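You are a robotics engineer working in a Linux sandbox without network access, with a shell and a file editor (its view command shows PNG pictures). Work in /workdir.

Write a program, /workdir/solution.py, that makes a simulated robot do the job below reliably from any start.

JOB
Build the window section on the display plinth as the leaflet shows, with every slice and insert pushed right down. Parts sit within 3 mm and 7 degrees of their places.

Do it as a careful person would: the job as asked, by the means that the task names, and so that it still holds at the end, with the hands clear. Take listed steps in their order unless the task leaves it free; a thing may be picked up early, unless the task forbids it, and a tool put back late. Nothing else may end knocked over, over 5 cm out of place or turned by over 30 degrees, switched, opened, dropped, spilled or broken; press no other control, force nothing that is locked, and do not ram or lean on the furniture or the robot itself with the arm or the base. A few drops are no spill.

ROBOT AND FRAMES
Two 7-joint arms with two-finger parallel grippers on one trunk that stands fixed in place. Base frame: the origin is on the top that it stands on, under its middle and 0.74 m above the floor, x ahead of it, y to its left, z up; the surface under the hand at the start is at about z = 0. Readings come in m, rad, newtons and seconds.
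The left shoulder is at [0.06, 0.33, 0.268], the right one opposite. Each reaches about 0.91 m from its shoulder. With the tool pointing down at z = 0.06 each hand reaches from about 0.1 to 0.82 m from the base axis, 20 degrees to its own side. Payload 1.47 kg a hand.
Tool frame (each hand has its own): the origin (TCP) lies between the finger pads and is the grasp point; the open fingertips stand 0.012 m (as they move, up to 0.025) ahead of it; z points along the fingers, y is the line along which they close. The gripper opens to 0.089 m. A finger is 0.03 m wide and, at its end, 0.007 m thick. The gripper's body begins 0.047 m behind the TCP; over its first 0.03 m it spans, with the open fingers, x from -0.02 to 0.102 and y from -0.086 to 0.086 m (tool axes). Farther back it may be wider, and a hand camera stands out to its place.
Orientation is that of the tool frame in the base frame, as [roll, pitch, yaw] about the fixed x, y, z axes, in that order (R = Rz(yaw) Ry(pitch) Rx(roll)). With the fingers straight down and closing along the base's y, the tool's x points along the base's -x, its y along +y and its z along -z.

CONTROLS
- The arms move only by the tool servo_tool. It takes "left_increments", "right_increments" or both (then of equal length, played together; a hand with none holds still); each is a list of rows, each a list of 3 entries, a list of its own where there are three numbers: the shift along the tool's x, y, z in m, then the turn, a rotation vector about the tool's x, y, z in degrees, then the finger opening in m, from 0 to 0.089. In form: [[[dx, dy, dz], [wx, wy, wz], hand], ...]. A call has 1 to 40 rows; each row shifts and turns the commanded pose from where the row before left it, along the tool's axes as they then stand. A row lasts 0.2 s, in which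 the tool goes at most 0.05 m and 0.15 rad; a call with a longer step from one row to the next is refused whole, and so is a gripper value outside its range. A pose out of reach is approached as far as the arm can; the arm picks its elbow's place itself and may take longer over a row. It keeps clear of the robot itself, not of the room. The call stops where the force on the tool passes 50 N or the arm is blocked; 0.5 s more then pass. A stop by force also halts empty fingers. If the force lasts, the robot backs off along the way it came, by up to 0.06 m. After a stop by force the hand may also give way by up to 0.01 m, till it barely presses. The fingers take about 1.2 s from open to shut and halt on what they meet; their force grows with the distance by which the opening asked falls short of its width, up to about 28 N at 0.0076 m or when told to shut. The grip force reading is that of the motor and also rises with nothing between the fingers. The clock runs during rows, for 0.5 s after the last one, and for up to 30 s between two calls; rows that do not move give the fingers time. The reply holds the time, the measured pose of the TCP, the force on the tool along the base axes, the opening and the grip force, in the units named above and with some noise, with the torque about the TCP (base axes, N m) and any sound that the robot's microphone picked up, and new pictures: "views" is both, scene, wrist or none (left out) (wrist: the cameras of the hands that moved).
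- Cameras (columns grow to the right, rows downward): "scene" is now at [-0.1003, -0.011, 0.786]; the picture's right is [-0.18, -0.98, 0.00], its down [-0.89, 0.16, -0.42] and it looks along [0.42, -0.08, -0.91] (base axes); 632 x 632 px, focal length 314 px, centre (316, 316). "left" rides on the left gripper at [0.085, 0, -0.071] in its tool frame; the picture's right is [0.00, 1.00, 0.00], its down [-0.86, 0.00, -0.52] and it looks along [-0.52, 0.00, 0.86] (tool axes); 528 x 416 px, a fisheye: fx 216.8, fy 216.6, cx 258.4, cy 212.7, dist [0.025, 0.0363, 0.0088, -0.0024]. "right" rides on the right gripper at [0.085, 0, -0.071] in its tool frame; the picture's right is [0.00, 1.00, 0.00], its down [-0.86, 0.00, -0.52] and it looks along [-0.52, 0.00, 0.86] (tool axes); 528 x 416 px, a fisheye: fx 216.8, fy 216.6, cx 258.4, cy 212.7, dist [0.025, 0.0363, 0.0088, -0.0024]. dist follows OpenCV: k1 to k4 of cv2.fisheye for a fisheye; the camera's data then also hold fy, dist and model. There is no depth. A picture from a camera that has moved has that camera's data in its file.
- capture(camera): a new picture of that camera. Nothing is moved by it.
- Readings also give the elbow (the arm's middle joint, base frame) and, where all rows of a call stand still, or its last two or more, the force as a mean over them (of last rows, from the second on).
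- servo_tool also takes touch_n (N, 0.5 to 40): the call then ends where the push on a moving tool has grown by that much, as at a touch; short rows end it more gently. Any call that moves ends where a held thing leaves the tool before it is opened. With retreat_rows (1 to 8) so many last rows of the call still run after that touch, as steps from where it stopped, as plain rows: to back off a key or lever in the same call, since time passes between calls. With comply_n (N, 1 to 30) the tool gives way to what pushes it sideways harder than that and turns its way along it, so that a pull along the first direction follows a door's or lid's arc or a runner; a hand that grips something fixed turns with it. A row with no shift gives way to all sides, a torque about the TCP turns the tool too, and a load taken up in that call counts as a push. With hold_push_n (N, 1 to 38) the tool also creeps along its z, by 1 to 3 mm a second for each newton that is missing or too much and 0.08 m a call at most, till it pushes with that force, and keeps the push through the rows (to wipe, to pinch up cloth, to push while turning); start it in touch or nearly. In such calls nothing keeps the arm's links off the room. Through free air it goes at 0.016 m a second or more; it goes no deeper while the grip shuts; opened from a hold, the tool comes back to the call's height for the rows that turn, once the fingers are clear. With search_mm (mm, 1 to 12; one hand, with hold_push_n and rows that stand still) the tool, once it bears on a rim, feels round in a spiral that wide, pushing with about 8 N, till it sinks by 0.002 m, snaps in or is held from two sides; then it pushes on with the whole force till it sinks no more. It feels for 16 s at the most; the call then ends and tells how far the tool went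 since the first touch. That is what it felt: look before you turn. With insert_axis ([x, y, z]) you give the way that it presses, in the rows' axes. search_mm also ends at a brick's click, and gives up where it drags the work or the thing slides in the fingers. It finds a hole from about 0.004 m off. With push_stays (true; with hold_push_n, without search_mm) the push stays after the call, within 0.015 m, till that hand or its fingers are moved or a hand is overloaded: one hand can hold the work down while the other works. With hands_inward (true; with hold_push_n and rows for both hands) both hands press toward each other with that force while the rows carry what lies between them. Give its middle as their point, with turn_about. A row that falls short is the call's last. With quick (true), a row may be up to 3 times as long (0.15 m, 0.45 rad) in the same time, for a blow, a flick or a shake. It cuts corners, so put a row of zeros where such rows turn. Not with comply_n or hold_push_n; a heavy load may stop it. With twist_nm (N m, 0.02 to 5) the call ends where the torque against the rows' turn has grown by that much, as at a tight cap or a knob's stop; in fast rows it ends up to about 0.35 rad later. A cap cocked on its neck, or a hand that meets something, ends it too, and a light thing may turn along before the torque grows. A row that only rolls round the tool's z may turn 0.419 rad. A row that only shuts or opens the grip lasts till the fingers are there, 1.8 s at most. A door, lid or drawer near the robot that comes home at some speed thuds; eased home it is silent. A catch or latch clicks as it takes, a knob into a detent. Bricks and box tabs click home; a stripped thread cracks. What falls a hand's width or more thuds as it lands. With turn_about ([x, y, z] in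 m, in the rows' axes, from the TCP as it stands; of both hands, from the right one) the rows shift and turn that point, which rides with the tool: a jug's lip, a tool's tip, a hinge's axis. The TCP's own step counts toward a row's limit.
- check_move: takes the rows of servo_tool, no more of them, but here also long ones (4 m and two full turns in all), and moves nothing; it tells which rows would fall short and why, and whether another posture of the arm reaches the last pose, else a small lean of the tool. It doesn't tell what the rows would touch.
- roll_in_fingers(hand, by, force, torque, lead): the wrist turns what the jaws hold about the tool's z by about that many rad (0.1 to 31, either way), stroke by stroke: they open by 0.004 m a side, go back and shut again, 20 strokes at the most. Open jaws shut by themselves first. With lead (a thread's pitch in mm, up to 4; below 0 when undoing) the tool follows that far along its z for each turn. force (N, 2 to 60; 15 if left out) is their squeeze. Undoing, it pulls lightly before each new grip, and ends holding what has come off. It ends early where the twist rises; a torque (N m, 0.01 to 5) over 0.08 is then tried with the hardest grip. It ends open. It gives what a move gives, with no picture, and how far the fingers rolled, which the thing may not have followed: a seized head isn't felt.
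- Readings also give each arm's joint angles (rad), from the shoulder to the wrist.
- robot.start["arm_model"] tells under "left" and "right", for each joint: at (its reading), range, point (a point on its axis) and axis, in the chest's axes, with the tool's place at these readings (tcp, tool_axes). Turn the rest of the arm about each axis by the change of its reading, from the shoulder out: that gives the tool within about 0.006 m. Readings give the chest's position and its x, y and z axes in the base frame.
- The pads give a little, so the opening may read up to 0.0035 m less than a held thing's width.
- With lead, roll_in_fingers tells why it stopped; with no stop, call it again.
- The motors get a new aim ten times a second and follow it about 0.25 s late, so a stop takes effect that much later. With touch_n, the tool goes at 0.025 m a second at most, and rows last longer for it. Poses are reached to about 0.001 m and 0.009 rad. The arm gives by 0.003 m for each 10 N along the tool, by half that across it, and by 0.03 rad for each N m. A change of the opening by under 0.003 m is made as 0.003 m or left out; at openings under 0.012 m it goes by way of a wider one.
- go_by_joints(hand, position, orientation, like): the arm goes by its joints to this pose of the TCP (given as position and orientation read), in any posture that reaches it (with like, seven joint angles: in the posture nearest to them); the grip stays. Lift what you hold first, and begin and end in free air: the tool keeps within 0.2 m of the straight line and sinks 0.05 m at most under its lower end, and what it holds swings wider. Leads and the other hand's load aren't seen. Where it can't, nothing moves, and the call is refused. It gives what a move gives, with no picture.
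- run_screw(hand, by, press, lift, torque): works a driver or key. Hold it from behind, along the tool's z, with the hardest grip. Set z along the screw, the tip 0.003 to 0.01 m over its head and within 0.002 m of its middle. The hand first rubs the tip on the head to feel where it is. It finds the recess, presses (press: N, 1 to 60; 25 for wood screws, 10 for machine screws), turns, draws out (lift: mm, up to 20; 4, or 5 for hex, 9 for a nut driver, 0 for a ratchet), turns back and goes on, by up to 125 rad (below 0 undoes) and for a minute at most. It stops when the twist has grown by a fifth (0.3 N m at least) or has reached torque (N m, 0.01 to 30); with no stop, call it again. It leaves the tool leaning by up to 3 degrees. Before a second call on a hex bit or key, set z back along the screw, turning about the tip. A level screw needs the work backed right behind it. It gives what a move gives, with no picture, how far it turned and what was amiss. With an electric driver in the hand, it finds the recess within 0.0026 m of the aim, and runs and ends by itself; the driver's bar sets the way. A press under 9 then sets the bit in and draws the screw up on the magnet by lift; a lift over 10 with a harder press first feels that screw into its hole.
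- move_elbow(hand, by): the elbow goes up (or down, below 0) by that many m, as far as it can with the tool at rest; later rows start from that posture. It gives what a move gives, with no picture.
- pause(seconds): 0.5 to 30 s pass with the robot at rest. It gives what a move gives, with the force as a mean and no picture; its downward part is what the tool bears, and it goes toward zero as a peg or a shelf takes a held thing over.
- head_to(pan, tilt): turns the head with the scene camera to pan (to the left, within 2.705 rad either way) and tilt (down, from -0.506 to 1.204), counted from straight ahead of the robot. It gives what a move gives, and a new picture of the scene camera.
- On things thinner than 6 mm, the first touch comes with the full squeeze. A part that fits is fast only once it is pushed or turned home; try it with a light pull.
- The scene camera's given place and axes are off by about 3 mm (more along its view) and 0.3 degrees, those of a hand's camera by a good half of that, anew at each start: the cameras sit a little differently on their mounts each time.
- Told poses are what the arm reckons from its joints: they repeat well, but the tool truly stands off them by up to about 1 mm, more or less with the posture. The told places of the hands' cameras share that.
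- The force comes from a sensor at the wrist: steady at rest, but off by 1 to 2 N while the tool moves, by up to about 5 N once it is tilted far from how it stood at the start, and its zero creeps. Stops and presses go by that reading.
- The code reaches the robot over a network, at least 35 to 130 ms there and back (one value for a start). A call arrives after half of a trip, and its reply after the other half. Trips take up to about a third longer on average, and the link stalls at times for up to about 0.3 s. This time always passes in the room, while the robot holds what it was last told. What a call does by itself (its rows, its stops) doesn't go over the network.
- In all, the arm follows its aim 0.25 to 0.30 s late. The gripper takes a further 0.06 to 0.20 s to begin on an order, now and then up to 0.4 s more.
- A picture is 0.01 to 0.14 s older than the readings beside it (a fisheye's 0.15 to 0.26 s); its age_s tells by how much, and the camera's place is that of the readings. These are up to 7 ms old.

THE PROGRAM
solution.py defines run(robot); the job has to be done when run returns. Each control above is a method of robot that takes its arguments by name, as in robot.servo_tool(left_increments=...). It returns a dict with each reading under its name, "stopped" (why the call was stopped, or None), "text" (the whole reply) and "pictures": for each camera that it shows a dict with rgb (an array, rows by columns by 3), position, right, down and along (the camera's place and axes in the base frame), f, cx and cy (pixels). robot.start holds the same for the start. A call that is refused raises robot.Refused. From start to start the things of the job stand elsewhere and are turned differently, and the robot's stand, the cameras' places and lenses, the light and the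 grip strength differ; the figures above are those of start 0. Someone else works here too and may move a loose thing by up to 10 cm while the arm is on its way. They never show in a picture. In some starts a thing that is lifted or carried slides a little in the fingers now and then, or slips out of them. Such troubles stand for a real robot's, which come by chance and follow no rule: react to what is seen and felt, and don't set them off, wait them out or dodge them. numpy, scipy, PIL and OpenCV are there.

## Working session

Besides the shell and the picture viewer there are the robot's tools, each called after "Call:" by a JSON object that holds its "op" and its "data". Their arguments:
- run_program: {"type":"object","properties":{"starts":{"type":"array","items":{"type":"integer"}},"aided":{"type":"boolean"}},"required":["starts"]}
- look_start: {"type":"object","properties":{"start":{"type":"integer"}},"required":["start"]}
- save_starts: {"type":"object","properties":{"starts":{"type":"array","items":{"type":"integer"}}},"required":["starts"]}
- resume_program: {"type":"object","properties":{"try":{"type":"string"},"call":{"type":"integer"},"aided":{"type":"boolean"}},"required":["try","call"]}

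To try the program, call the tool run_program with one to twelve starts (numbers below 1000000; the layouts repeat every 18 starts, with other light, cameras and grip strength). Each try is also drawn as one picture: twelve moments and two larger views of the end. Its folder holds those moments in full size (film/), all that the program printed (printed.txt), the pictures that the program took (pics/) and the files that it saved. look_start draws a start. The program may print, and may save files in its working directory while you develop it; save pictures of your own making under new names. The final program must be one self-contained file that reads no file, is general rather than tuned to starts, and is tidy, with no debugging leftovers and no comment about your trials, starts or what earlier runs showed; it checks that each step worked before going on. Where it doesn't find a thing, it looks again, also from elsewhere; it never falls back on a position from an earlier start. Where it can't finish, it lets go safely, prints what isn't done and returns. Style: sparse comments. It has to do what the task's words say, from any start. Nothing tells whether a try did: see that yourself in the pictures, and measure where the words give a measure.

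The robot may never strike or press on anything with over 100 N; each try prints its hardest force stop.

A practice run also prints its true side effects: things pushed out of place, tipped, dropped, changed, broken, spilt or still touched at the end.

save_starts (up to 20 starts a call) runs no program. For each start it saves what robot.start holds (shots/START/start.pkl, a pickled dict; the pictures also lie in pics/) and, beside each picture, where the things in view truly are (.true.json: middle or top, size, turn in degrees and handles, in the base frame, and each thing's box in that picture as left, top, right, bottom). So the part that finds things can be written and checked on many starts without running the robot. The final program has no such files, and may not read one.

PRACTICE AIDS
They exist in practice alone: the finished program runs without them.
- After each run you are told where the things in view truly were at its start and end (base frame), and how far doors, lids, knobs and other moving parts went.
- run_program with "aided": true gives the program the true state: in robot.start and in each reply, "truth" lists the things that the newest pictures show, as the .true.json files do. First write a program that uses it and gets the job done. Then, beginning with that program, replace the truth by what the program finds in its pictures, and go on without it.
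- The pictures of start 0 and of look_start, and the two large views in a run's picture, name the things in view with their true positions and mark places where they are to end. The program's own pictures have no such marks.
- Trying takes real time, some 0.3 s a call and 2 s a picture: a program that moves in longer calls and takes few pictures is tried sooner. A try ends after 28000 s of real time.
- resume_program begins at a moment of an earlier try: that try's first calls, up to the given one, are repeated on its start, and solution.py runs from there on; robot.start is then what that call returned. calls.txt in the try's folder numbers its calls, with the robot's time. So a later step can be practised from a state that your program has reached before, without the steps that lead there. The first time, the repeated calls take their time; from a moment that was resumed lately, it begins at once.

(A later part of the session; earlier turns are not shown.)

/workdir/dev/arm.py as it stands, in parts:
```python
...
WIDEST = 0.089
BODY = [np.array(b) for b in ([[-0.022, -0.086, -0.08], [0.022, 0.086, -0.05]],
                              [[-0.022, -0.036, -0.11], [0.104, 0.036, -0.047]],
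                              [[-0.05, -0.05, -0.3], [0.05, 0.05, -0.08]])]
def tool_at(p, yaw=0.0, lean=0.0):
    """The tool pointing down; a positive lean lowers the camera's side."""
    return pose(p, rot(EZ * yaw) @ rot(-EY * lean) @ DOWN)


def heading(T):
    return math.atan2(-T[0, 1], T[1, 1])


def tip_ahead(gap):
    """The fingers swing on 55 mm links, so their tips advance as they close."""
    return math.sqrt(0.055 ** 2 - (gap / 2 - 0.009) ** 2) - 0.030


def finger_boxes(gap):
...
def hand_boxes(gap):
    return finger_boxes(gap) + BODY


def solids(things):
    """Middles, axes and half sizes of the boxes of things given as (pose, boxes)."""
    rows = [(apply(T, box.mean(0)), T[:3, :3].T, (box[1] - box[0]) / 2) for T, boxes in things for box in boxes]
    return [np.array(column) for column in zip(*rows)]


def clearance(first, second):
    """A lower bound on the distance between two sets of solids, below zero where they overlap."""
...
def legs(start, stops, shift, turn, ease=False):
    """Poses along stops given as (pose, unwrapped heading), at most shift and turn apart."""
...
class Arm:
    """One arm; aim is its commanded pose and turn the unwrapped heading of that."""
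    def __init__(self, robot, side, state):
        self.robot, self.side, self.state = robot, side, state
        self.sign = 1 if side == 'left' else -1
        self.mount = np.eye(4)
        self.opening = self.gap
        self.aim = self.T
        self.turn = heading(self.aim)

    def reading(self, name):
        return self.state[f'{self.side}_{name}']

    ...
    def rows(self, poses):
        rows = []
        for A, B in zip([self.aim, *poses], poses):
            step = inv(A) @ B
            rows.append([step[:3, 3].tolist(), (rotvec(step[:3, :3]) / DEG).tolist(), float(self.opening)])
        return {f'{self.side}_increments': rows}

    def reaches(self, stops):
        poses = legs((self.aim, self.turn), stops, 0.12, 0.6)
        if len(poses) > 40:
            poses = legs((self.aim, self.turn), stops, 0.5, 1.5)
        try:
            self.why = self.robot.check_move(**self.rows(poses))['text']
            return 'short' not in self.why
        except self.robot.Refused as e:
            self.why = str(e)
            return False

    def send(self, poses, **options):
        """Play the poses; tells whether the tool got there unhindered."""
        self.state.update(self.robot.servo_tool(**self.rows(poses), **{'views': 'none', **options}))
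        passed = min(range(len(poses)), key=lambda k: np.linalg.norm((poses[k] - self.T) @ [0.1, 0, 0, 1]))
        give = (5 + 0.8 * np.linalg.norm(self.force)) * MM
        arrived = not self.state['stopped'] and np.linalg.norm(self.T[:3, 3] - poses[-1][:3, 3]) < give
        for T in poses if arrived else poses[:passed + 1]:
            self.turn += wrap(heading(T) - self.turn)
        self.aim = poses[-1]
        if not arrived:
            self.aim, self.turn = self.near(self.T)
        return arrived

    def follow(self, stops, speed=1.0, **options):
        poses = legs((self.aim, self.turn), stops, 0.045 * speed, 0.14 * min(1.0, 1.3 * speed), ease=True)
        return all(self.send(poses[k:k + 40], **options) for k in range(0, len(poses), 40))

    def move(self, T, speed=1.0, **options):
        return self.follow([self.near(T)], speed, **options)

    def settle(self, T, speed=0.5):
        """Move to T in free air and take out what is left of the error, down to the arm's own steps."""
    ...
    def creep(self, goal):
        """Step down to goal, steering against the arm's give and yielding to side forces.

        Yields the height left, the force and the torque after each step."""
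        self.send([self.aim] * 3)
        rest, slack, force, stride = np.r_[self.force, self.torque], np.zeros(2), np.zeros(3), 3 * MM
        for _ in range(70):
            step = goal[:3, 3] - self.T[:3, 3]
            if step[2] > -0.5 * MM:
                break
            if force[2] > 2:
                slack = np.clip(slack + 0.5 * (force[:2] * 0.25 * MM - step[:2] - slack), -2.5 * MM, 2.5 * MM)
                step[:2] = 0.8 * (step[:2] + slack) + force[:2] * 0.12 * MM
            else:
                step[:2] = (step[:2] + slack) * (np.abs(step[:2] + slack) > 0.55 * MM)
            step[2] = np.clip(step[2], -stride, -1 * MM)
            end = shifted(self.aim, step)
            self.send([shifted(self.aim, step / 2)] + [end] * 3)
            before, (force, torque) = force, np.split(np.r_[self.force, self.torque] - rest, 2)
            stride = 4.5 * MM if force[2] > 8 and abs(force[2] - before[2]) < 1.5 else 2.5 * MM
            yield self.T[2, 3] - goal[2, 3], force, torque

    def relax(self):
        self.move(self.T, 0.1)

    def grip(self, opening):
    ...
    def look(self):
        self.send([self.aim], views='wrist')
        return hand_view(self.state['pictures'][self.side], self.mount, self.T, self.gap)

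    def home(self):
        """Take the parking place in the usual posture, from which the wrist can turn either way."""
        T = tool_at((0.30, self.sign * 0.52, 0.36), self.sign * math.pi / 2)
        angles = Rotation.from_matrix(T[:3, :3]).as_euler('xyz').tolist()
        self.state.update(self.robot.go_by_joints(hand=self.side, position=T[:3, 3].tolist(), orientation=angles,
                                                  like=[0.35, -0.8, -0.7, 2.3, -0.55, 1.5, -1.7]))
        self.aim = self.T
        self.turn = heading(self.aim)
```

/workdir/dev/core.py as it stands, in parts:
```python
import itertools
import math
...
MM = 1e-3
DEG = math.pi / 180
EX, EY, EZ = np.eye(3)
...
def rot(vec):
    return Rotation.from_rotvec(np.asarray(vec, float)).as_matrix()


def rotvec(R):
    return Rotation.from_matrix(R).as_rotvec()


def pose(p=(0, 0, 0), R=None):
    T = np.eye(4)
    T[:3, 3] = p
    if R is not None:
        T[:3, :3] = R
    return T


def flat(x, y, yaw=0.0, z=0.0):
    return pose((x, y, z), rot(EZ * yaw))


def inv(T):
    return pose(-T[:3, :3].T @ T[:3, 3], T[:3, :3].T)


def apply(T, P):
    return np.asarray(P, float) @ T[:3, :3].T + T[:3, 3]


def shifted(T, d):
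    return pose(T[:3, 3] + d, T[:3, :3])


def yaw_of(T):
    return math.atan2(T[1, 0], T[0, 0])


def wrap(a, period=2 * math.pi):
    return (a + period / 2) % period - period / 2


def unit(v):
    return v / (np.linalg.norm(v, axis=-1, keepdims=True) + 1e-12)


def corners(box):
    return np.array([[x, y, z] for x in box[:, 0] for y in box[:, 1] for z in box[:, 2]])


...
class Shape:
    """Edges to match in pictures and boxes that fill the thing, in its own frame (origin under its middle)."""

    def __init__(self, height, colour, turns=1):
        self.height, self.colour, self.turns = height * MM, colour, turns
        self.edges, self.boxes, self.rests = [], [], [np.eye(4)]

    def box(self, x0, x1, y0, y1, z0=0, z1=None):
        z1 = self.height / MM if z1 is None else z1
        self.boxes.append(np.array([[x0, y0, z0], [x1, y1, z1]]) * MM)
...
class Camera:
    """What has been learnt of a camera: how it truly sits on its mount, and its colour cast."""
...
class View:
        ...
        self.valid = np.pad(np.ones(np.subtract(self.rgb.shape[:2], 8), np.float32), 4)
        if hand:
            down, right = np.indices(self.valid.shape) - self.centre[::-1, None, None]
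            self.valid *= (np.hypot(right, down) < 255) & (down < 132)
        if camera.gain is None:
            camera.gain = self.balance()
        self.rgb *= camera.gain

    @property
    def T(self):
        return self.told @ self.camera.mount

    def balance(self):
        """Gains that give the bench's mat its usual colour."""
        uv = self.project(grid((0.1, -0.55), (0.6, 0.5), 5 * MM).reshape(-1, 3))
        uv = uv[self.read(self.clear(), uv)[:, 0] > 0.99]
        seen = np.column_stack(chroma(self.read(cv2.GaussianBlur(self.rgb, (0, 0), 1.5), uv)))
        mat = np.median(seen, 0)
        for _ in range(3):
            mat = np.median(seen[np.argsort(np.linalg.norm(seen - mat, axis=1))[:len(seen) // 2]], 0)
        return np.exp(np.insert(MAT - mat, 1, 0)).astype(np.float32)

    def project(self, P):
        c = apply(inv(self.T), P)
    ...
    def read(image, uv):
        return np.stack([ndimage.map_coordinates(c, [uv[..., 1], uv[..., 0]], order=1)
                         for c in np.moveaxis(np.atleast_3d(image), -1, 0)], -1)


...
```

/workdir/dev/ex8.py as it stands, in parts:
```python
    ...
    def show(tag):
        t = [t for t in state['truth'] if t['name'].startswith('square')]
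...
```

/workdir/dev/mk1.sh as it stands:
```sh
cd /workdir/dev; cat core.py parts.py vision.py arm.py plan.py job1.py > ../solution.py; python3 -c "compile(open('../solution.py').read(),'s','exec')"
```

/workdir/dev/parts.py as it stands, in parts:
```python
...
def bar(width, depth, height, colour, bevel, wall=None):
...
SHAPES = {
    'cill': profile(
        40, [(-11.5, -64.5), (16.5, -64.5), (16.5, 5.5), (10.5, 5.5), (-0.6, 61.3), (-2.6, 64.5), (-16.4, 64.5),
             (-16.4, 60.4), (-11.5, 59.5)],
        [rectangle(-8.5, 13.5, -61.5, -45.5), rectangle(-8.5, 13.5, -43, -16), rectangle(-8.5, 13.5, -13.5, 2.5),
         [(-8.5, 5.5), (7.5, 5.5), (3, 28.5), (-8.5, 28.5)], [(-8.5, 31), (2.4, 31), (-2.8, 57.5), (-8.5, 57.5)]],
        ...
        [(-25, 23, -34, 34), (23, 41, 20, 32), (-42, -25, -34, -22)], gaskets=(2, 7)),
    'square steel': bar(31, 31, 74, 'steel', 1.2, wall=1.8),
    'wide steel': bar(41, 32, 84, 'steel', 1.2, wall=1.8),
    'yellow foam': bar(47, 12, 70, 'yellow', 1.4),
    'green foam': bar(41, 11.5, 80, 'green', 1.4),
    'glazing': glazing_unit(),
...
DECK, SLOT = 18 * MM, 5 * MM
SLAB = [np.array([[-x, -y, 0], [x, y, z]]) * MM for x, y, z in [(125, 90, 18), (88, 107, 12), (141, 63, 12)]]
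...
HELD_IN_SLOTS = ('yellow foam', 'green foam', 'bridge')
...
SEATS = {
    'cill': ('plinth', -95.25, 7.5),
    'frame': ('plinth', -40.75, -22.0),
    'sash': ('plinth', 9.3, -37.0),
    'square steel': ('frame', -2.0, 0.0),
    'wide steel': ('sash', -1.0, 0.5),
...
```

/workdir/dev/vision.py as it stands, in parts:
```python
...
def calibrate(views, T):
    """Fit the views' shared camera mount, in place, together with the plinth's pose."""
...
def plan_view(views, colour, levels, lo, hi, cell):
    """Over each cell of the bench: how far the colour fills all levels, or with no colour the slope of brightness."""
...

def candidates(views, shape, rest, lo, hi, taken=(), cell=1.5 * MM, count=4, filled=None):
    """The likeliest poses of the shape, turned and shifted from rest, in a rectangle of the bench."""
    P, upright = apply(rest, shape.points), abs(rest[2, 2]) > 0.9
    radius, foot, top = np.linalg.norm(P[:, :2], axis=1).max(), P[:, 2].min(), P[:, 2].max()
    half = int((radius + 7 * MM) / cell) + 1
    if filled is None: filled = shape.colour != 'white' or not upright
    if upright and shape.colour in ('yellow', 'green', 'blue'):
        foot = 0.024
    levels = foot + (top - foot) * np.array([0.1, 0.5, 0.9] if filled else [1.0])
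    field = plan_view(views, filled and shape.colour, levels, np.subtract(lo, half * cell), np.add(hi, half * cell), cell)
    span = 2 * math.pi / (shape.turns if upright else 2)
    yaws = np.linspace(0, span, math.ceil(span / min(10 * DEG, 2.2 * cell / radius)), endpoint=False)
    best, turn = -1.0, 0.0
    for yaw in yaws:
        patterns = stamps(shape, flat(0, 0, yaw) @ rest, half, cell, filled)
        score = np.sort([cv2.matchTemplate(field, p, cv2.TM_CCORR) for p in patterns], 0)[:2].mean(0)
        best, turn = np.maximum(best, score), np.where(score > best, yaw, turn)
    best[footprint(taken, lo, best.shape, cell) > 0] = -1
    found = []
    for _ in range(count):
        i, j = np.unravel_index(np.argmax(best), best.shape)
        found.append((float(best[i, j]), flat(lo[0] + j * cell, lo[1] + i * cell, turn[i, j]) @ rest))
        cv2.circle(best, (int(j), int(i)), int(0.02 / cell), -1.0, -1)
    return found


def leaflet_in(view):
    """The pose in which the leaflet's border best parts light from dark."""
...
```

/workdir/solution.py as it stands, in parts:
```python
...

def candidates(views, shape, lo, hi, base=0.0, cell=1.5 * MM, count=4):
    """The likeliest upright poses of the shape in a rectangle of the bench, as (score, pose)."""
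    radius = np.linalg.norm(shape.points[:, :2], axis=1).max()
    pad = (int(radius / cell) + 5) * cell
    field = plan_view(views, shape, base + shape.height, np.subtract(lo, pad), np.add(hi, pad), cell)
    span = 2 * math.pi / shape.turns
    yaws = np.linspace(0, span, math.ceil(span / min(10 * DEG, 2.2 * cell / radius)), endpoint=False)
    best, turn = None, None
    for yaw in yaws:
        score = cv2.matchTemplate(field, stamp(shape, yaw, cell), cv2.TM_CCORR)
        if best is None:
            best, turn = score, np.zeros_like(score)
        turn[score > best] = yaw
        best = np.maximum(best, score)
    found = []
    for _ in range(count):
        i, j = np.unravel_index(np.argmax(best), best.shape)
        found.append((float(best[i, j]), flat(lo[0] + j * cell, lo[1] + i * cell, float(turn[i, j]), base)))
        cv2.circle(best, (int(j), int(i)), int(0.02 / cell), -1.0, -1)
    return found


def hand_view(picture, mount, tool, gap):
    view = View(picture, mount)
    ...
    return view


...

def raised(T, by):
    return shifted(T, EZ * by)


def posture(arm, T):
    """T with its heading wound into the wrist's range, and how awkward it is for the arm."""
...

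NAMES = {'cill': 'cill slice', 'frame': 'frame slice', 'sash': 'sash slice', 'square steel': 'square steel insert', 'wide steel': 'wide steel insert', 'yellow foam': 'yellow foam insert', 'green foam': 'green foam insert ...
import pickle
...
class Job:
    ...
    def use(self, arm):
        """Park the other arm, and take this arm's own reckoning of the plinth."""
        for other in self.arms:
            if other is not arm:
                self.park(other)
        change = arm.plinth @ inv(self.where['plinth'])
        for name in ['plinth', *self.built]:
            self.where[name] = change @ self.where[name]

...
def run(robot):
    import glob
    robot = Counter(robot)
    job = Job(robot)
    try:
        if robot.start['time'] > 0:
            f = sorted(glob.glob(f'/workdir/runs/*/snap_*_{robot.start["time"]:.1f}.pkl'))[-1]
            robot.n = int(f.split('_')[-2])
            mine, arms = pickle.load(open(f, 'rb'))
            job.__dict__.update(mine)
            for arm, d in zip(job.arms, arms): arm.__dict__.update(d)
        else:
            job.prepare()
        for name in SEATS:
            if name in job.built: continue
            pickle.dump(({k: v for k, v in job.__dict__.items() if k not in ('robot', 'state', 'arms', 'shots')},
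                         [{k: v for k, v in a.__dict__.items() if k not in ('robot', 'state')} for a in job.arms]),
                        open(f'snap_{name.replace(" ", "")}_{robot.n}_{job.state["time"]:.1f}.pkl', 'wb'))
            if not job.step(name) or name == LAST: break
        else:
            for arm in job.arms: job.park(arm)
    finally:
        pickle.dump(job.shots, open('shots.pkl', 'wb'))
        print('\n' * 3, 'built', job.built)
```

```bash
cd /workdir/dev; python3 - <<'E'
s=open('vision.py').read()
s=s.replace(", count=4, filled=None):",", count=4):").replace("    if filled is None: filled = shape.colour != 'white' or not upright\n","    filled = shape.colour not in ('white', 'steel') or not upright\n")
s=s.replace("""    field = plan_view(views, filled and shape.colour, levels, np.subtract(lo, half * cell), np.add(hi, half * cell), cell)
""","""    field = plan_view(views, filled and shape.colour, levels, np.add(lo, -half * cell), np.add(hi, half * cell), cell)
""")
open('vision.py','w').write(s)

s=open('arm.py').read()
s=s.replace("        self.mount = np.eye(4)\n","        self.camera, self.plinth, self.zero = Camera(), None, np.zeros(6)\n")
s=s.replace('''    @property
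    def force(self):
        return np.array(self.reading('contact_force'))

    @property
    def torque(self):
        return np.array(self.reading('torque'))
''','''    @property
    def wrench(self):
        return np.r_[self.reading('contact_force'), self.reading('torque')] - self.zero

    def tare(self):
        self.send([self.aim] * 3)
        self.zero += self.wrench
''')
s=s.replace('''            self.why = self.robot.check_move(**self.rows(poses))['text']
            return 'short' not in self.why
        except self.robot.Refused as e:
            self.why = str(e)
            return False''','''            return 'short' not in self.robot.check_move(**self.rows(poses))['text']
        except self.robot.Refused:
            return False''')
s=s.replace("np.linalg.norm(self.force)","np.linalg.norm(self.wrench[:3])")
s=s.replace('''        self.send([self.aim] * 3)
        rest, slack, force, stride = np.r_[self.force, self.torque], np.zeros(2), np.zeros(3), 3 * MM
        for _ in range(70):
            step = goal[:3, 3] - self.T[:3, 3]
            if step[2] > -0.5 * MM:
                break''','''        slack, force, stride = np.zeros(2), np.zeros(3), 3 * MM
        for _ in range(70):
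            step = goal[:3, 3] - self.T[:3, 3]
            if step[2] > -0.5 * MM:
                break''')
s=s.replace('''            self.send([shifted(self.aim, step / 2)] + [end] * 3)
            before, (force, torque) = force, np.split(np.r_[self.force, self.torque] - rest, 2)''','''            if not self.send([shifted(self.aim, step / 2)] + [end] * 3):
                break
            before, (force, torque) = force, np.split(self.wrench, 2)''')
s=s.replace("        return hand_view(self.state['pictures'][self.side], self.mount, self.T, self.gap)","        return View(self.state['pictures'][self.side], self.camera, (self.T, finger_boxes(self.gap)))")
s=s.replace('''    def relax(self):
''','''    def relax(self):
        """Take the load off by letting the aim come to where the tool is."""
''')
open('arm.py','w').write(s)
E
cat > plan.py <<'E'


# ---------------------------------------------------------------- planning

# Where the fingers take each part: pad middle x, y, closing direction (degrees), width, depth of the tips, opening.
GRIPS = {
    'cill': [(2.5, -13, 0, 28, 22, 20), (2.5, -42, 0, 28, 22, 20)],
    'frame': [(-10, 0, 90, 70, 22, 62), (-10, -4, 0, 54, 22, 46)],
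    'sash': [(4, 0, 90, 68, 22, 60), (-1, -1, 0, 48, 22, 40)],
    'square steel': [(0, 0, 90, 31, 20, 0), (0, 0, 0, 31, 20, 0)],
    'wide steel': [(0, 0, 90, 32, 20, 0), (0, 0, 0, 41, 20, 0)],
    'yellow foam': [(0, 0, 90, 12, 20, 0)],
    'green foam': [(0, 0, 90, 11.5, 20, 0)],
    'glazing': [(-3, 0, 90, 28, 22, 25), (0, 0, 0, 70, 22, 67)],
    'bridge': [(0, 0, 0, 5, 16, 0)],
    'bead': [(0, -6, 0, 20, 16, 12), (-2, 0.5, 90, 23, 20, 15)],
}
EDGE_GRIPS = {'yellow foam': [(0, 0, 0, 47, 20, 39)], 'green foam': [(0, 0, 0, 41, 20, 33)],
              'bridge': [(0, 0, 90, 28, 16, 0)]}
BENCH = (np.eye(4), [np.array([[-1, -1, -0.1], [1, 1, 0]])])
POSTS = [(flat(x, y, k * math.pi / 4), [np.array([[-r, -0.42 * r, 0], [r, 0.42 * r, top]])]) for k in range(4)
         for x, y, r, top in [(0, 0, 0.045, 0.9), (0.06, 0.33, 0.06, 0.35), (0.06, -0.33, 0.06, 0.35)]]
POST_SOLIDS = solids(POSTS)


def heights(T, boxes):
    z = [apply(T, corners(box))[:, 2] for box in boxes]
    return np.min(z), np.max(z)


def raised(T, by):
    return shifted(T, EZ * by)


def upright(T):
    return T[2, 2] > math.cos(12 * DEG)


def posture(arm, T):
    """T with its heading wound into the wrist's range, and how awkward it is for the arm."""
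    wrist = (T[:3, 3] - 0.247 * T[:3, 2])[:2]
    own, other = wrist - (0.06, arm.sign * 0.33), wrist - (0.06, -arm.sign * 0.33)
    middle = arm.sign * 2.85 + 0.7 * math.atan2(own[1], own[0])
    off = wrap(heading(T) - middle)
    tight = [0.2 - np.hypot(*own), np.hypot(*own) - 0.6, 0.13 - np.hypot(*wrist), 0.3 - np.hypot(*other)]
    lean = np.interp(math.atan2(-T[2, 0], -T[2, 2]) / DEG, [-70, -60, -45, -30, -15, 0, 15, 30, 50, 60],
                     [99, 2.5, 1.3, 0.7, 0.3, 0, 0.7, 2.0, 2.5, 99])
    cost = (off / math.pi) ** 6 + 25 * sum(max(0, t) for t in tight) + lean + 8 * T[2, 1] ** 2
    return (T, middle + off), cost


def routes(start, goal, room, cruise, load=()):
    """Clear ways from start to goal, both (pose, heading), that go up over everything on the bench."""
    def body(T):
        return [(T, hand_boxes(0.06))] + [(T @ held, boxes) for held, boxes in load]

    def above(T, turn):
        return raised(T, max(0, cruise - min(heights(*thing)[0] for thing in body(T)))), turn

    def clear(T):
        return clearance(solids(body(T)), room) > 6 * MM and not (load and clearance(solids(body(T)[1:]), POST_SOLIDS) < 0)

    def cramped(T):
        x, y = (T[:3, 3] - 0.247 * T[:3, 2])[:2]
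        return min(np.hypot(x - 0.06, abs(y) - 0.33), np.hypot(T[0, 3] - 0.06, abs(T[1, 3]) - 0.33), x + 0.08) < 0.2

    a, b = above(*start), above(*goal)
    ways = [[b], *([(pose((x, T[1, 3], T[2, 3] + z), T[:3, :3]), turn) for T, turn in (a, b)] + [b]
                   for x, z in [(0.32, 0), (0.26, 0), (0.26, 0.12)])]
    if np.hypot(*(a[0] - b[0])[:2, 3]) + 0.1 * abs(a[1] - b[1]) > 0.13 and any(map(cramped, legs(a, [b], 0.04, 0.4))):
        ways = ways[1:] + ways[:1]
    for stops in ways:
        if all(map(clear, legs(a, stops, 0.03, 0.25))):
            yield [a, *stops, goal]


class Grasp:
    """A way to hold a part: G is the tool's pose in the part's frame."""

    def __init__(self, shape, grip, flip, lean, fallen):
        x, y, direction, width, depth, opening = grip
        self.shape, self.width, self.opening = shape, width * MM, opening * MM
        self.wide = min(WIDEST, self.width + 16 * MM)
        G = tool_at((x * MM, y * MM, 0), (direction - 90 + flip) * DEG, lean * DEG)
        G = G @ pose((0, 0, 0.01 - tip_ahead(self.width)))
        tips = shape.height - (depth + (24 if fallen else 8) * abs(math.sin(lean * DEG))) * MM
        self.G = raised(G, tips - heights(G, finger_boxes(self.width))[0])

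    def room(self, T, others):
        return min(clearance(solids([(T @ self.G, hand_boxes(gap))]), others) for gap in (self.width, self.wide))

    def back_off(self, T, others):
        """Hold a fallen part higher up, as far as the bench and its neighbours demand."""
        for _ in range(30):
            if self.room(T, others) > 1.2 * MM:
                break
            self.G = inv(T) @ raised(T @ self.G, 1 * MM)

    def holds(self):
        """Whether the pads meet the part and nothing else of the hand does."""
        part = solids([(np.eye(4), self.shape.boxes)])
        pad = np.array([[-0.015, -0.05, tip_ahead(self.width) - 0.03], [0.015, 0.05, tip_ahead(self.width)]])
        return (clearance(solids([(self.G, BODY)]), part) > 3 * MM and clearance(solids([(self.G, [pad])]), part) < -2.5 * MM
                and clearance(solids([(self.G, finger_boxes(self.wide))]), part) > 0)

    def over(self, T):
        """The tool's pose with the whole hand clear above the part at T."""
        return raised(T @ self.G, heights(T, self.shape.boxes)[1] + 0.015 - heights(T @ self.G, hand_boxes(self.wide))[0])

    def short(self, T, others):
        """How far above T the part has to be let go for the fingers to stay clear."""
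        for lift in np.arange(0, 31) * MM:
            if clearance(solids([(raised(T @ self.G, lift), hand_boxes(self.width + 4 * MM))]), others) > 1 * MM:
                return lift
        return None
E
cat > job.py <<'E'


# ---------------------------------------------------------------- the job

# Waypoints (mm along the plinth's axes, from the part's place) that keep a part off its neighbours on the way down.
ENTRY = {'frame': [(3, 0, 14), (0, 0, 14)], 'sash': [(0, -3, 14), (0, 0, 14)], 'bead': [(2.5, -2.5, 14), (0, 0, 14)],
         'glazing': [(-1.5, -2.5, 15), (-1.5, 0, 15), (-1.5, 0, 5), (0.3, 0, 5)]}
SURVEYS = [[(0.26, 0.50, 135, 0), (0.48, 0.44, 90, -15), (0.45, 0.18, 90, -15), (0.22, 0.13, 180, -10)],
           [(0.20, 0.52, 180, -15), (0.40, 0.55, 180, 0), (0.40, 0.32, 135, -15), (0.32, 0.08, 90, 0)]]
SEARCH_ORDER = ['holder', 'sash', 'frame', 'cill', 'glazing', 'bead', 'square steel', 'wide steel', *HELD_IN_SLOTS]
WHOLE_BENCH = np.array([[0.0, -0.68], [0.72, 0.58]])
LEVEL = [4 * MM, 4 * MM, 0.1 * MM, 0.01 * DEG, 0.01 * DEG, 8 * DEG]
LOOSE = [3 * MM, 3 * MM, 3 * MM, 2 * DEG, 2 * DEG, 4 * DEG]
IN_HAND = [1 * MM, 0.3 * MM, 3 * MM, 0.3 * DEG, 3 * DEG, 0.3 * DEG]
CLOSE = (8, 5, 3, 2, 1.5)
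SURE = 0.45

Plan = collections.namedtuple('Plan', 'cost arm grasp pick put end short final')


class Mishap(Exception):
    """A step went wrong in a way that a new attempt may mend."""


def is_insert(name):
    return SEATS[name][0] != 'plinth'


class Job:
    def __init__(self, robot):
        self.robot, self.state = robot, dict(robot.start)
        self.arms = [Arm(robot, side, self.state) for side in ('right', 'left')]
        self.arm, self.held = self.arms[0], None
        self.where, self.last_seen, self.built = {}, {}, []

    # ---- the bench as it is known

    def things(self, but=(), near=None):
        things = [(T, SHAPES[name].boxes) for name, T in self.where.items() if name not in but]
        things.append((self.where['plinth'], SLAB))
        return [thing for thing in things if near is None or np.linalg.norm(thing[0][:3, 3] - near[:3, 3]) < 0.25]

    def room(self, but=()):
        return solids(self.things(but) + [BENCH])

    def routes(self, start, goal, name=None, held=None):
        tops = [heights(T, SHAPES[part].boxes)[1] for part, T in self.where.items() if part in SEATS and part != name]
        load = [(held, SHAPES[name].boxes)] if name else []
        return routes(start, goal, self.room([name]), max(0.128, max(tops, default=0) + 0.014), load)

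    def seats(self, name):
        host, x, y = SEATS[name]
        T, turns = self.where[host], SHAPES[name].turns
        at = apply(T, (x * MM, y * MM, 0))
        return [flat(at[0], at[1], yaw_of(T) + 2 * math.pi * k / turns, DECK) for k in range(turns)]

    def nearest_seat(self, name, T):
        return min(self.seats(name), key=lambda seat: np.linalg.norm(seat - T))

    def error(self, name, T):
        """How far the part at T is off its place: sideways, upward and in angle."""
        seat, shape = self.nearest_seat(name, T), SHAPES[name]
        off = shape.middle(T) - shape.middle(seat)
        return np.hypot(*off[:2]), off[2], np.linalg.norm(rotvec(seat[:3, :3].T @ T[:3, :3]))

    def seated(self, name, T):
        sideways, up, angle = self.error(name, T)
        return sideways < (2.3 if name == 'bridge' else 3) * MM and up < 2 * MM and angle < 5.5 * DEG

    def started(self, name, T):
        sideways, up, angle = self.error(name, T)
        return is_insert(name) and sideways < 5 * MM and up < SHAPES[SEATS[name][0]].height and angle < 8 * DEG

    def forget(self, name):
        self.last_seen[name] = SHAPES[name].middle(self.where.pop(name))

    # ---- moving about

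    def go(self, T, name=None):
        arm = self.arm
        for stops in self.routes((arm.aim, arm.turn), posture(arm, T)[0], name, self.held):
            if arm.reaches(stops):
                return arm.follow(stops, 0.8 if name else 1.0)
        return False

    def park(self):
        arm, T = self.arm, tool_at((0.30, self.arm.sign * 0.52, 0.30), self.arm.sign * math.pi / 2)
        if np.linalg.norm(arm.aim - T) > 0.1 and not self.go(T):
            arm.home()

    def use(self, arm):
        """Park the other arm, and take this arm's own reckoning of the plinth."""
        if arm is not self.arm:
            self.park()
        self.arm = arm
        if arm.plinth is not None:
            change = arm.plinth @ inv(self.where['plinth'])
            for name in ['plinth', *self.built]:
                self.where[name] = change @ self.where[name]

    # ---- looking

    def survey(self, stations):
        views, sign = [], self.arm.sign
        self.arm.opening = WIDEST
        for x, y, yaw, lean in stations:
            if any(self.go(tool_at((x, sign * y, z), sign * yaw * DEG, lean * DEG)) for z in (0.24, 0.33)):
                views.append(self.arm.look())
        return views

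    def circle(self, p, z, headings, back=0.03):
        """Pictures of the point p from those of the headings that can be reached."""
        poses = [tool_at(np.r_[p[:2], z] - rot(EZ * yaw) @ EX * back, yaw) for yaw in headings]
        poses.sort(key=lambda T: posture(self.arm, T)[0][1])
        ends = [abs(posture(self.arm, T)[0][1] - self.arm.turn) for T in (poses[0], poses[-1])]
        return [self.arm.look() for T in poses[::1 if ends[0] < ends[1] else -1] if self.go(T)]

    def side_view(self, name, T):
        """One more picture of the part at T, from a quarter turn away."""
        arm, shape = self.arm, SHAPES[name]
        p = np.r_[shape.middle(T)[:2], max(0.15, heights(T, shape.boxes)[1] + 0.04)]
        poses = [tool_at(p, arm.turn + k * 70 * DEG) for k in (-1, 1)]
        poses.sort(key=lambda T: posture(arm, T)[1] + abs(posture(arm, T)[0][1] - arm.turn))
        return [arm.look()] if any(map(self.go, poses)) else []

    def match(self, name, views, guesses, sigma, reaches=CLOSE):
        """The best of the poses that the guesses lead to, and the share of its edges that the pictures show."""
        best = (guesses[0], 0.0)
        for guess in guesses:
            near = sorted(views, key=lambda v: np.linalg.norm(v.T[:3, 3] - guess[:3, 3]))[:5]
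            T, share, count = fit(near, SHAPES[name], guess, sigma, reaches, blockers=self.things([name], guess))
            best = max(best, (T, share * min(1, count / 50)), key=lambda found: found[1])
        return best

    def locate(self, name, views, area, rests):
        found, others = (None, 0.0, 0.0), self.things([name, 'holder'] if name in HELD_IN_SLOTS else [name]) + POSTS
        for rest in rests:
            for score, guess in candidates(views, SHAPES[name], rest, *area, others, count=6):
                T, share = self.match(name, views, [guess], LEVEL, (5, 3, 2, 1.5))
                found = max(found, (T, share, share + score / 2), key=lambda f: f[2])
        return found[:2]

    def take_stock(self, views, names, area):
        for name in names:
            T, share = self.locate(name, views, area, [flat(0, 0, 0, SLOT if name in HELD_IN_SLOTS else 0)])
            if share > 0.38:
                self.where[name] = T

    def prepare(self):
        for arm in self.arms:
            arm.home()
        self.state.update(self.robot.head_to(pan=0.0, tilt=1.1))
        scene, plinth = View(self.state['pictures']['scene'], Camera()), SHAPES['plinth']
        self.where['leaflet'] = leaflet_in(scene)
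        self.where['plinth'] = candidates([scene], plinth, np.eye(4), (0.05, -0.35), (0.55, 0.35), cell=3 * MM)[0][1]
        views = []
        for arm in self.arms:
            self.use(arm)
            views += self.survey(SURVEYS[0])
            p = apply(self.where['plinth'], (0, -0.03, 0))
            close = self.circle(p, 0.15, np.array([0, 0.5, 1]) * math.pi * arm.sign, 0.0)
            close += self.circle(p, 0.06, np.array([0, 0.5]) * math.pi * arm.sign, -0.02)
            middle = self.where['plinth'][:2, 3]
            arm.plinth = calibrate(close, candidates(close, plinth, np.eye(4), middle - 0.03, middle + 0.03)[0][1])
            if fit(close, plinth, arm.plinth, LEVEL, (1.5,))[1] < SURE:
                raise Mishap('the plinth is not to be seen')
            self.use(arm)
            views += close
        self.where['leaflet'] = self.match('leaflet', views[::2], [self.where['leaflet']], LEVEL, (12, 8, 5, 3))[0]
        self.take_stock(views, SEARCH_ORDER, WHOLE_BENCH)
        if any(name not in self.where for name in SEATS):
            for arm in self.arms[::-1]:
                self.use(arm)
                views += self.survey(SURVEYS[1])
            self.take_stock(views, [name for name in SEARCH_ORDER if name not in self.where], WHOLE_BENCH)

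    def find(self, name):
        """Search round the place where the part was last seen, or else the whole bench."""
        p = self.last_seen.pop(name, None)
        self.arm.opening = WIDEST
        if p is None:
            views, area = [], WHOLE_BENCH
            for arm in sorted(self.arms, key=lambda arm: arm is not self.arm):
                self.use(arm)
                views += self.survey(SURVEYS[0] + SURVEYS[1][::-1])
        else:
            views, area = self.circle(p, 0.17, np.arange(4) * math.pi / 2), p[:2] + [[-0.16], [0.16]]
        self.take_stock(views, [name], area)
        if name not in self.where:
            raise Mishap('it is not to be seen')

    # ---- choosing a way

    def free_spot(self, name, arm):
        """A place on the bench where the part can be set down and taken anew."""
        others, T = solids(self.things([name])), self.where[name]
        spots = [flat(x, arm.sign * y) for x in np.arange(0.26, 0.5, 0.04) for y in np.arange(0.04, 0.5, 0.04)]
        probe = [np.array([[-0.02, -0.02, 0], [0.02, 0.02, 0.2]])]
        return min(spots, key=lambda S: 0.1 * np.linalg.norm(S[:3, 3] - T[:3, 3]) -
                   min(0.09, clearance(solids([(S, probe)]), others)))

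    def plans(self, name):
        shape, T, room, found = SHAPES[name], self.where[name], self.room([name]), []
        spots = {arm: self.free_spot(name, arm) for arm in self.arms}
        for (rank, grip), flip, lean in itertools.product(enumerate(GRIPS[name]), (0, 180), range(-60, 31, 15)):
            grasp = Grasp(shape, grip, flip, lean, False)
            free = grasp.room(T, room)
            if free < 2 * MM or grasp.room(T, POST_SOLIDS) < 0 or not grasp.holds():
                continue
            seats = [(end, grasp.short(end, room), True) for end in self.seats(name)]
            for arm in self.arms:
                pick, effort = posture(arm, T @ grasp.G)
                effort += 0.3 * rank + 40 * max(0, 0.012 - free) + max(0, -arm.sign * T[1, 3])
                if effort > 6:
                    continue
                stands = [spots[arm] @ flat(0, 0, k * math.pi / 2) for k in range(4) if name != 'bridge']
                for end, short, final in seats + [(S, 0.0, False) for S in stands if grasp.room(S, room) > 8 * MM]:
                    if short is not None and (short < 13 * MM or is_insert(name)):
                        put, strain = posture(arm, raised(end @ grasp.G, short))
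                        cost = effort + strain + 10 * short + 0.05 * abs(pick[1] - put[1]) + (0 if final else 2)
                        found.append(Plan(cost, arm, grasp, pick, put, end, short, final))
        return sorted(found, key=lambda plan: plan.cost)

    def choose(self, name):
        """The easiest plan that an arm can follow, with its ways to the part and on from there."""
        ways, checks = {}, 0
        for plan in self.plans(name):
            arm, grasp = plan.arm, plan.grasp
            if checks > 80:
                break
            self.use(arm)
            if (arm, grasp) not in ways:
                ways[arm, grasp] = None
                for stops in itertools.islice(self.routes((arm.aim, arm.turn), plan.pick), 2):
                    checks += 1
                    if arm.reaches(stops):
                        ways[arm, grasp] = stops
                        break
            there = ways[arm, grasp]
            for onward in itertools.islice(self.routes(plan.pick, plan.put, name, inv(grasp.G)), 2) if there else ():
                checks += 1
                if arm.reaches(there + onward):
                    return plan, there, onward
        raise Mishap('no arm can take it')

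    # ---- handling

    def take(self, name, plan, there):
        arm, grasp, expected = plan.arm, plan.grasp, self.where[name]
        arm.opening = grasp.wide
        over = (grasp.over(expected), plan.pick[1])
        if not arm.follow(there[:-1] + [over]):
            raise Mishap('the arm was stopped on its way')
        views, sigma = [arm.look()], LEVEL
        if name in HELD_IN_SLOTS:
            views, sigma = views + self.side_view(name, expected), LOOSE[:2] + LEVEL[2:3] + LOOSE[3:]
            self.go(over[0])
        T, share = self.match(name, views, [expected], sigma)
        if share < SURE:
            self.forget(name)
            raise Mishap('it is not where it was')
        self.where[name] = T
        if grasp.room(T, self.room([name])) < 0.5 * MM:
            raise Mishap('it has shifted')
        if arm.settle(grasp.over(T)) and arm.move(T @ grasp.G, 0.3, touch_n=4):
            arm.grip(grasp.opening)
            if self.holding(grasp):
                slip = inv(arm.T) @ T @ grasp.G
                self.held = pose(slip[:3, 3] * (1, 0, 1), rot(rotvec(slip[:3, :3]) * EY)) @ inv(grasp.G)
                self.forget(name)
                return T
            arm.grip(grasp.wide)
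        arm.move(grasp.over(T), 0.3)
        self.forget(name)
        raise Mishap('the fingers missed it')

    def holding(self, grasp):
        return max(grasp.opening + 1.2 * MM, grasp.width - 10 * MM) < self.arm.gap < grasp.width + 4 * MM

    def track(self, name, grasp):
        """Look at the part in the hand and take in how it has slid."""
        arm, shape, view = self.arm, SHAPES[name], self.arm.look()
        if not self.holding(grasp):
            raise Mishap('it slipped out of the fingers')
        if 'foam' in name and grasp.width < 0.02:
            shape = bar(2 * shape.boxes[0][1, 0] / MM, arm.gap / MM + 0.6, shape.height / MM, shape.colour, 1.0)
        best = SURE
        for down, tilt in [(0, 0), (4, 0), (8, 0), (3, -4), (3, 4)]:
            guess = arm.T @ pose(EZ * down * MM, rot(EY * tilt * DEG)) @ self.held
            T, share, _ = fit([view], shape, guess, IN_HAND, (5, 3, 2, 1.5), arm.T, self.things(near=guess))
            if share > best:
                best, held = share + 0.05, inv(arm.T) @ T
        if best > SURE:
            self.held = held
        return view

    def sight(self, name, plan):
        """Where the part has to end, as seen from above that place."""
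        view, host = self.track(name, plan.grasp), SEATS[name][0]
        if not plan.final:
            return plan.end
        end, blockers = self.nearest_seat(name, plan.end), self.things([host])[:-1]
        blockers.append((self.arm.T @ self.held, SHAPES[name].boxes))
        doubt = [MM, MM, 0.3 * MM, 1e-4, 1e-4, 0.5 * DEG]
        T, share, count = fit([view], SHAPES[host], self.where[host], doubt, (4, 3, 2, 1.5), blockers=blockers)
        if share > 0.4 and count > 40:
            end = T @ inv(self.where[host]) @ end
            end[2, 3] = DECK
        elif is_insert(name):
            raise Mishap(f'the {host} is not in its place')
        return end

    def hover(self, name, end):
        """The height over end at which the part is clear of everything round that place."""
        part = solids([(end, SHAPES[name].boxes)])
        tops = [heights(T, [box])[1] for T, boxes in self.things(near=end) for box in boxes
                if clearance(solids([(T, [box])]), part) < 4.5 * MM]
        return max(0.03, *tops, 0.03) + 6 * MM - heights(end, SHAPES[name].boxes)[0]

    def lower(self, name, plan, hover):
        """Bring the part down in its place, an insert far enough into its chamber to stand there."""
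        arm, bias, axes = self.arm, np.zeros(3), self.where['plinth'][:3, :3]
        insert = plan.final and is_insert(name)
        mouth = SHAPES[SEATS[name][0]].height
        stop = max(plan.short, mouth - 24 * MM) if insert else plan.short
        entry = [np.array(p) * MM for p in ENTRY.get(name, []) if plan.final]
        entry = [np.r_[p[:2], max(p[2], stop)] for p in entry] or [EZ * hover]
        for _ in range(6):
            goal = shifted(self.sight(name, plan) @ inv(self.held), bias)
            top = shifted(goal, axes @ np.r_[entry[0][:2], hover])
            arm.settle(top)
            arm.tare()
            if not insert:
                path = entry + [np.r_[entry[-1][:2], stop or -3 * MM]]
                all(arm.move(shifted(goal, axes @ p), 0.1, touch_n=8) for p in path)
            contact = np.zeros(3)
            for left, force, torque in arm.creep(raised(goal, stop)):
                if force[2] > (12 if not insert else 27 if stop + left < mouth - 1.8 * MM else 5):
                    foot = (arm.T @ self.held)[:3, 3] - arm.T[:3, 3]
                    contact = unit(np.cross(EZ, torque - np.cross(foot, force)))
                    break
            left = arm.T[2, 3] - goal[2, 3]
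            arm.relax()
            if not self.holding(plan.grasp):
                raise Mishap('it slipped out of the fingers')
            if left < (mouth - 5 * MM if insert else stop + (1.5 if plan.final else 4) * MM):
                return
            bias = 0.7 * bias - contact * 1.5 * MM
            arm.move(raised(arm.aim, top[2, 3] - arm.aim[2, 3]), 0.2)
        raise Mishap('it does not go in')

    def release(self, name, grasp):
        arm = self.arm
        self.where[name], self.held = arm.T @ self.held, None
        arm.grip(min(WIDEST, grasp.width + 4 * MM))
        arm.move(raised(arm.aim, grasp.over(self.where[name])[2, 3] - (self.where[name] @ grasp.G)[2, 3] + 5 * MM), 0.3)

    def abandon(self, name, grasp, origin):
        """Set the part down where it came from, if it is still in the fingers."""
        arm = self.arm
        self.state.update(self.robot.pause(seconds=1))
        if self.holding(grasp):
            T = origin @ inv(self.held)
            if self.go(raised(T, 0.03), name) and arm.settle(raised(T, 0.03)):
                arm.move(raised(T, -2 * MM), 0.1, touch_n=5)
            else:
                arm.move(raised(arm.aim, -heights(arm.T @ self.held, SHAPES[name].boxes)[0]), 0.1, touch_n=5)
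            self.release(name, grasp)
            self.forget(name)
        else:
            self.last_seen[name], self.held = arm.T[:3, 3], None

    def inspect(self, name, guesses):
        """See how the part stands now that the hand has left it."""
        views = [self.arm.look()]
        T, share = self.match(name, views, guesses, LOOSE)
        if share < SURE or name == 'bridge' or not (self.seated(name, T) or self.started(name, T)):
            views += self.side_view(name, guesses[0])
            T, share = self.match(name, views, guesses, LOOSE)
        if share < SURE:
            self.forget(name)
            raise Mishap('it did not stay where it was put')
        self.where[name] = T

    def transfer(self, name):
        plan, there, onward = self.choose(name)
        arm, grasp = plan.arm, plan.grasp
        origin = self.take(name, plan, there)
        try:
            if not arm.move(raised(arm.aim, onward[0][0][2, 3] - arm.aim[2, 3]), 0.4):
                raise Mishap('the lift was cut short')
            self.track(name, grasp)
            hover = self.hover(name, plan.end)
            over = raised(plan.end @ inv(self.held), hover)
            if not arm.follow(onward[1:-1] + [(over, plan.put[1] + wrap(heading(over) - plan.put[1]))], 0.8):
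                raise Mishap('the carry was cut short')
            self.lower(name, plan, hover)
        except Mishap:
            self.abandon(name, grasp, origin)
            raise
        self.release(name, grasp)
        self.inspect(name, [self.where[name], plan.end] if plan.short else [self.where[name]])

    def press(self, name):
        """Push a started insert right down with the fingertips."""
        arm, T, height, plinth = self.arm, self.where[name], SHAPES[name].height, self.where['plinth']
        top, foam = apply(T, (0, 0, height)), 'foam' in name
        arm.opening = 14 * MM if foam else 22 * MM
        at = np.r_[top[:2], DECK + height + tip_ahead(arm.opening)] - foam * 7.5 * MM * plinth[:3, 1]
        poses = [tool_at(at, yaw_of(plinth) + yaw * DEG) for yaw in ((90, 270) if foam else (45, 135, 225, 315))]
        poses.sort(key=lambda P: posture(arm, P)[1] + 0.1 * abs(posture(arm, P)[0][1] - arm.turn))
        proud = top[2] - DECK - height
        home = next((P for P in poses if self.go(raised(P, proud + 0.025))), None)
        if home is None:
            raise Mishap('no way to press it')
        if arm.move(raised(home, proud + 6 * MM), 0.2, touch_n=4):
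            arm.settle(raised(home, proud + 6 * MM))
        arm.tare()
        felt = [0.0]
        for left, force, _ in arm.creep(raised(home, -0.7 * MM if foam else -1.5 * MM)):
            felt.append(force[2])
            if force[2] > 44 or left < 2.5 * MM and force[2] > np.median(felt[-5:]) + 3:
                break
        proud = max(0.0, arm.T[2, 3] - home[2, 3])
        arm.relax()
        arm.move(raised(arm.aim, 0.04), 0.3)
        self.where[name] = raised(self.nearest_seat(name, T), proud)
        self.inspect(name, [self.where[name], T])
        return proud < 1.2 * MM

    def install(self, name):
        pressed = False
        for _ in range(9):
            try:
                if name not in self.where:
                    self.find(name)
                if self.started(name, self.where[name]):
                    pressed = self.press(name)
                else:
                    self.transfer(name)
                if self.seated(name, self.where[name]) and (pressed or not is_insert(name)):
                    self.where[name] = self.nearest_seat(name, self.where[name])
                    self.built.append(name)
                    return
            except Mishap as mishap:
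                print(f'{name}: {mishap}')
        raise Mishap(f'the {name} could not be fitted')


def run(robot):
    job = Job(robot)
    try:
        job.prepare()
        for name in SEATS:
            job.install(name)
    except Mishap as mishap:
        print(f'Stopped: {mishap}.')
    job.park()
    missing = [name for name in SEATS if name not in job.built]
    print(f'Not done: {", ".join(missing)}.' if missing else 'The window section is built.')
E
python3 - <<'E'
s=open('/workdir/dev/core.py').read()
s=s.replace("import itertools","import collections\nimport itertools")
open('/workdir/dev/core.py','w').write(s)
s=open('/workdir/dev/arm.py').read()
s=s.replace('''        T = tool_at((0.30, self.sign * 0.52, 0.36), self.sign * math.pi / 2)
''','''        self.move(raised(self.aim, max(0, 0.36 - self.aim[2, 3])))
        T = tool_at((0.30, self.sign * 0.52, 0.36), self.sign * math.pi / 2)
''')
open('/workdir/dev/arm.py','w').write(s)
s=open('/workdir/dev/plan.py').read()
r='''def raised(T, by):
    return shifted(T, EZ * by)


'''
s=s.replace(r,'')
open('/workdir/dev/plan.py','w').write(s)
s=open('/workdir/dev/core.py').read()
s=s.replace("def yaw_of(",r+"def yaw_of(")
open('/workdir/dev/core.py','w').write(s)
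E
cat > harness.py <<'E'


# ================= DEV HARNESS =================
import pickle, glob, sys, time as _time, traceback
np.set_printoptions(precision=1, suppress=True, linewidth=200)
NAMES = {'cill': 'cill slice', 'frame': 'frame slice', 'sash': 'sash slice', 'square steel': 'square steel insert', 'wide steel': 'wide steel insert', 'yellow foam': 'yellow foam insert', 'green foam': 'green foam insert', 'glazing': 'glazing slice', 'bridge': 'blue glazing bridge', 'bead': 'bead slice', 'plinth': 'display plinth', 'holder': 'insert holder', 'leaflet': 'leaflet'}
OPT = dict(last=None, drop={}, verbose=True)
#OPTS
LOG, SHOTS, TRUTH, CUR, SHORT = [], [], {}, {}, []
_print = print
def log(*a):
    LOG.append(f'[{CUR["robot"].n} {CUR["job"].state["time"]:.0f}] ' + ' '.join(f'{x:.2f}' if isinstance(x, float) else str(x) for x in a))
def print(*a):
    log('PRINT', *a); SHORT.append(' '.join(map(str, a)))
def dpose(A, B):
    D = inv(B) @ A
    return np.r_[D[:3, 3] / MM, rotvec(D[:3, :3]) / DEG]
def vs(name, T):
    t = TRUTH.get(NAMES[name])
    if not t or T is None: return ''
    if name == 'leaflet': return f'true {t["centre"]} {t["yaw"]}'
    e = (SHAPES[name].middle(T) - t['centre']) / MM
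    if name == 'plinth': e[2] = 0
    return f'err {e} yaw {wrap(yaw_of(T) - t["yaw"] * DEG, 2 * math.pi / SHAPES[name].turns) / DEG:.1f} tilt {math.degrees(math.acos(np.clip(T[2, 2], -1, 1))):.0f}/{t["tilt"]}'

class Counter:
    def __init__(self, robot):
        self.robot, self.n, self.start, self.Refused = robot, 0, robot.start, robot.Refused
    def __getattr__(self, k):
        def call(**kw):
            self.n += 1
            r = getattr(self.robot, k)(**kw)
            if r.get('pictures'): TRUTH.update({t['name']: t for t in r.get('truth', [])})
            if r.get('stopped'): log('   stop:', r['stopped'][:70])
            if r.get('sound'): log('   sound:', r['sound'])
            return r
        return call

_look = Arm.look
def look(arm):
    v = _look(arm); job = CUR['job']
    f = sys._getframe(1); st = []
    while f:
        if f.f_code.co_name in Job.__dict__: st.append(f.f_code.co_name)
        f = f.f_back
    SHOTS.append(dict(tag='/'.join(st[::-1][1 if CUR.get('name') else 0:]) + ' ' + CUR.get('name', ''), hand=arm.side, pic=arm.state['pictures'][arm.side], mount=arm.camera.mount.copy(), gain=arm.camera.gain,
                      where=dict(job.where), held=job.held, truth=dict(TRUTH), call=CUR['robot'].n, state={k: x for k, x in arm.state.items() if k != 'pictures'}))
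    return v
Arm.look = look

_creep = Arm.creep
def creep(arm, goal):
    rec = []
    try:
        for left, F, M in _creep(arm, goal):
            rec.append(f'{left / MM:.1f}:{F[2]:.0f}'); yield left, F, M
    finally:
        if rec: log('   creep', ' '.join(rec), 'side', F[:2], 'xy', (arm.T[:2, 3] - goal[:2, 3]) / MM, 'gap', arm.gap / MM)
Arm.creep = creep

def wrap_method(name, after):
    old = getattr(Job, name)
    def new(self, *a, **k):
        before = self.held
        r = old(self, *a, **k); after(self, r, before, *a); return r
    setattr(Job, name, new)
def _match(self, r, b, name, views, guesses, *a):
    if sys._getframe(2).f_code.co_name != 'locate': log('  match', sys._getframe(2).f_code.co_name, name, len(views), 'q', float(r[1]), 'moved', dpose(r[0], guesses[0]), vs(name, r[0]))
wrap_method('match', _match)
wrap_method('locate', lambda self, r, b, name, *a: log('  locate', name, 'q', float(r[1]), None if r[0] is None else r[0][:3, 3] / MM, vs(name, r[0])))
wrap_method('choose', lambda self, r, b, name: log('---', name, r[0].arm.side, f'cost {r[0].cost:.1f} w {r[0].grasp.width} lean {math.atan2(-r[0].pick[0][2, 0], -r[0].pick[0][2, 2]) / DEG:.0f}->{math.atan2(-r[0].put[0][2, 0], -r[0].put[0][2, 2]) / DEG:.0f} yaw {r[0].pick[1] / DEG:.0f}->{r[0].put[1] / DEG:.0f} short {r[0].short / MM:.0f} final {r[0].final}'))
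wrap_method('track', lambda self, r, b, name, g: log('  track', name, 'slid', dpose(self.held @ inv(b), np.eye(4)), 'q', CUR.get('qs')[-5:], vs(name, self.arm.T @ self.held), 'gap', self.arm.gap / MM))
wrap_method('sight', lambda self, r, b, name, plan: log('  sight', name, dpose(r, plan.end), 'q', CUR.get('qs')[-1:]))
_fit = fit
def fit(*a, **k):
    r = _fit(*a, **k); CUR['qs'] = CUR.get('qs', [])[-8:] + [round(r[1], 2)]; return r
_go = Job.go
def go(self, T, name=None):
    r = _go(self, T, name)
    if not r: log('   no go', self.arm.side, T[:3, 3] / MM, round(heading(T) / DEG), sys._getframe(1).f_code.co_name)
    return r
Job.go = go
_take = Job.take
def take(self, name, plan, there):
    r = _take(self, name, plan, there)
    if OPT['drop'].get(name):
        self.arm.move(raised(self.arm.aim, OPT['drop'][name].pop(0) * MM), 0.4)
        log('FORCED DROP', name); CUR['dropper'](self, name, plan)
    return r
Job.take = take

def run(robot):
    robot = Counter(robot); job = Job(robot); CUR.update(robot=robot, job=job); t0 = _time.time()
    try:
        if robot.start['time'] > 0:
            f = sorted(glob.glob(f'/workdir/runs/*/snap_*_{robot.start["time"]:.1f}.pkl'))[-1]
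            robot.n = int(f.split('_')[-2])
            mine, arms, k, tr = pickle.load(open(f, 'rb'))
            job.__dict__.update(mine); job.arm = job.arms[k]; TRUTH.update(tr)
            for arm, d in zip(job.arms, arms):
                arm.camera.__dict__.update(d.pop('camera')); arm.__dict__.update(d)
        else:
            job.prepare()
            for arm in job.arms: log(arm.side, vs('plinth', arm.plinth), 'mount', arm.camera.mount[:3, 3] / MM)
        for name in SEATS:
            if OPT['last'] == 'prepare': break
            if name in job.built: continue
            CUR['name'] = name
            pickle.dump(({k: v for k, v in job.__dict__.items() if k not in ('robot', 'state', 'arms', 'arm')},
                         [{k: (v.__dict__ if k == 'camera' else v) for k, v in a.__dict__.items() if k not in ('robot', 'state')} for a in job.arms], job.arms.index(job.arm), TRUTH),
                        open(f'snap_{name.replace(" ", "")}_{robot.n}_{job.state["time"]:.1f}.pkl', 'wb'))
            job.install(name)
            if name == OPT['last']: break
        else:
            CUR['name'] = 'end'
            if hasattr(job, 'review'): job.review()
            job.park()
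    except Mishap as e:
        print('Stopped:', e)
    except Exception:
        print(traceback.format_exc()[-900:])
    finally:
        pickle.dump(SHOTS, open('shots.pkl', 'wb'))
        open('log.txt', 'w').write('\n'.join(LOG) + '\n')
        _print('; '.join(SHORT), '| built', len(job.built), f'real {_time.time() - t0:.0f}')
E
cat > mk.sh <<'E'
cd /workdir/dev
if [ "$1" = final ]; then cat core.py parts.py vision.py arm.py plan.py job.py > ../solution.py
else cat core.py parts.py vision.py arm.py plan.py job.py harness.py | sed "s/^#OPTS/OPT.update($1)/" > ../solution.py; fi
python3 -c "exec(open('../solution.py').read())"
E
sh mk.sh "last='prepare'"
```

```text
(no output)
```

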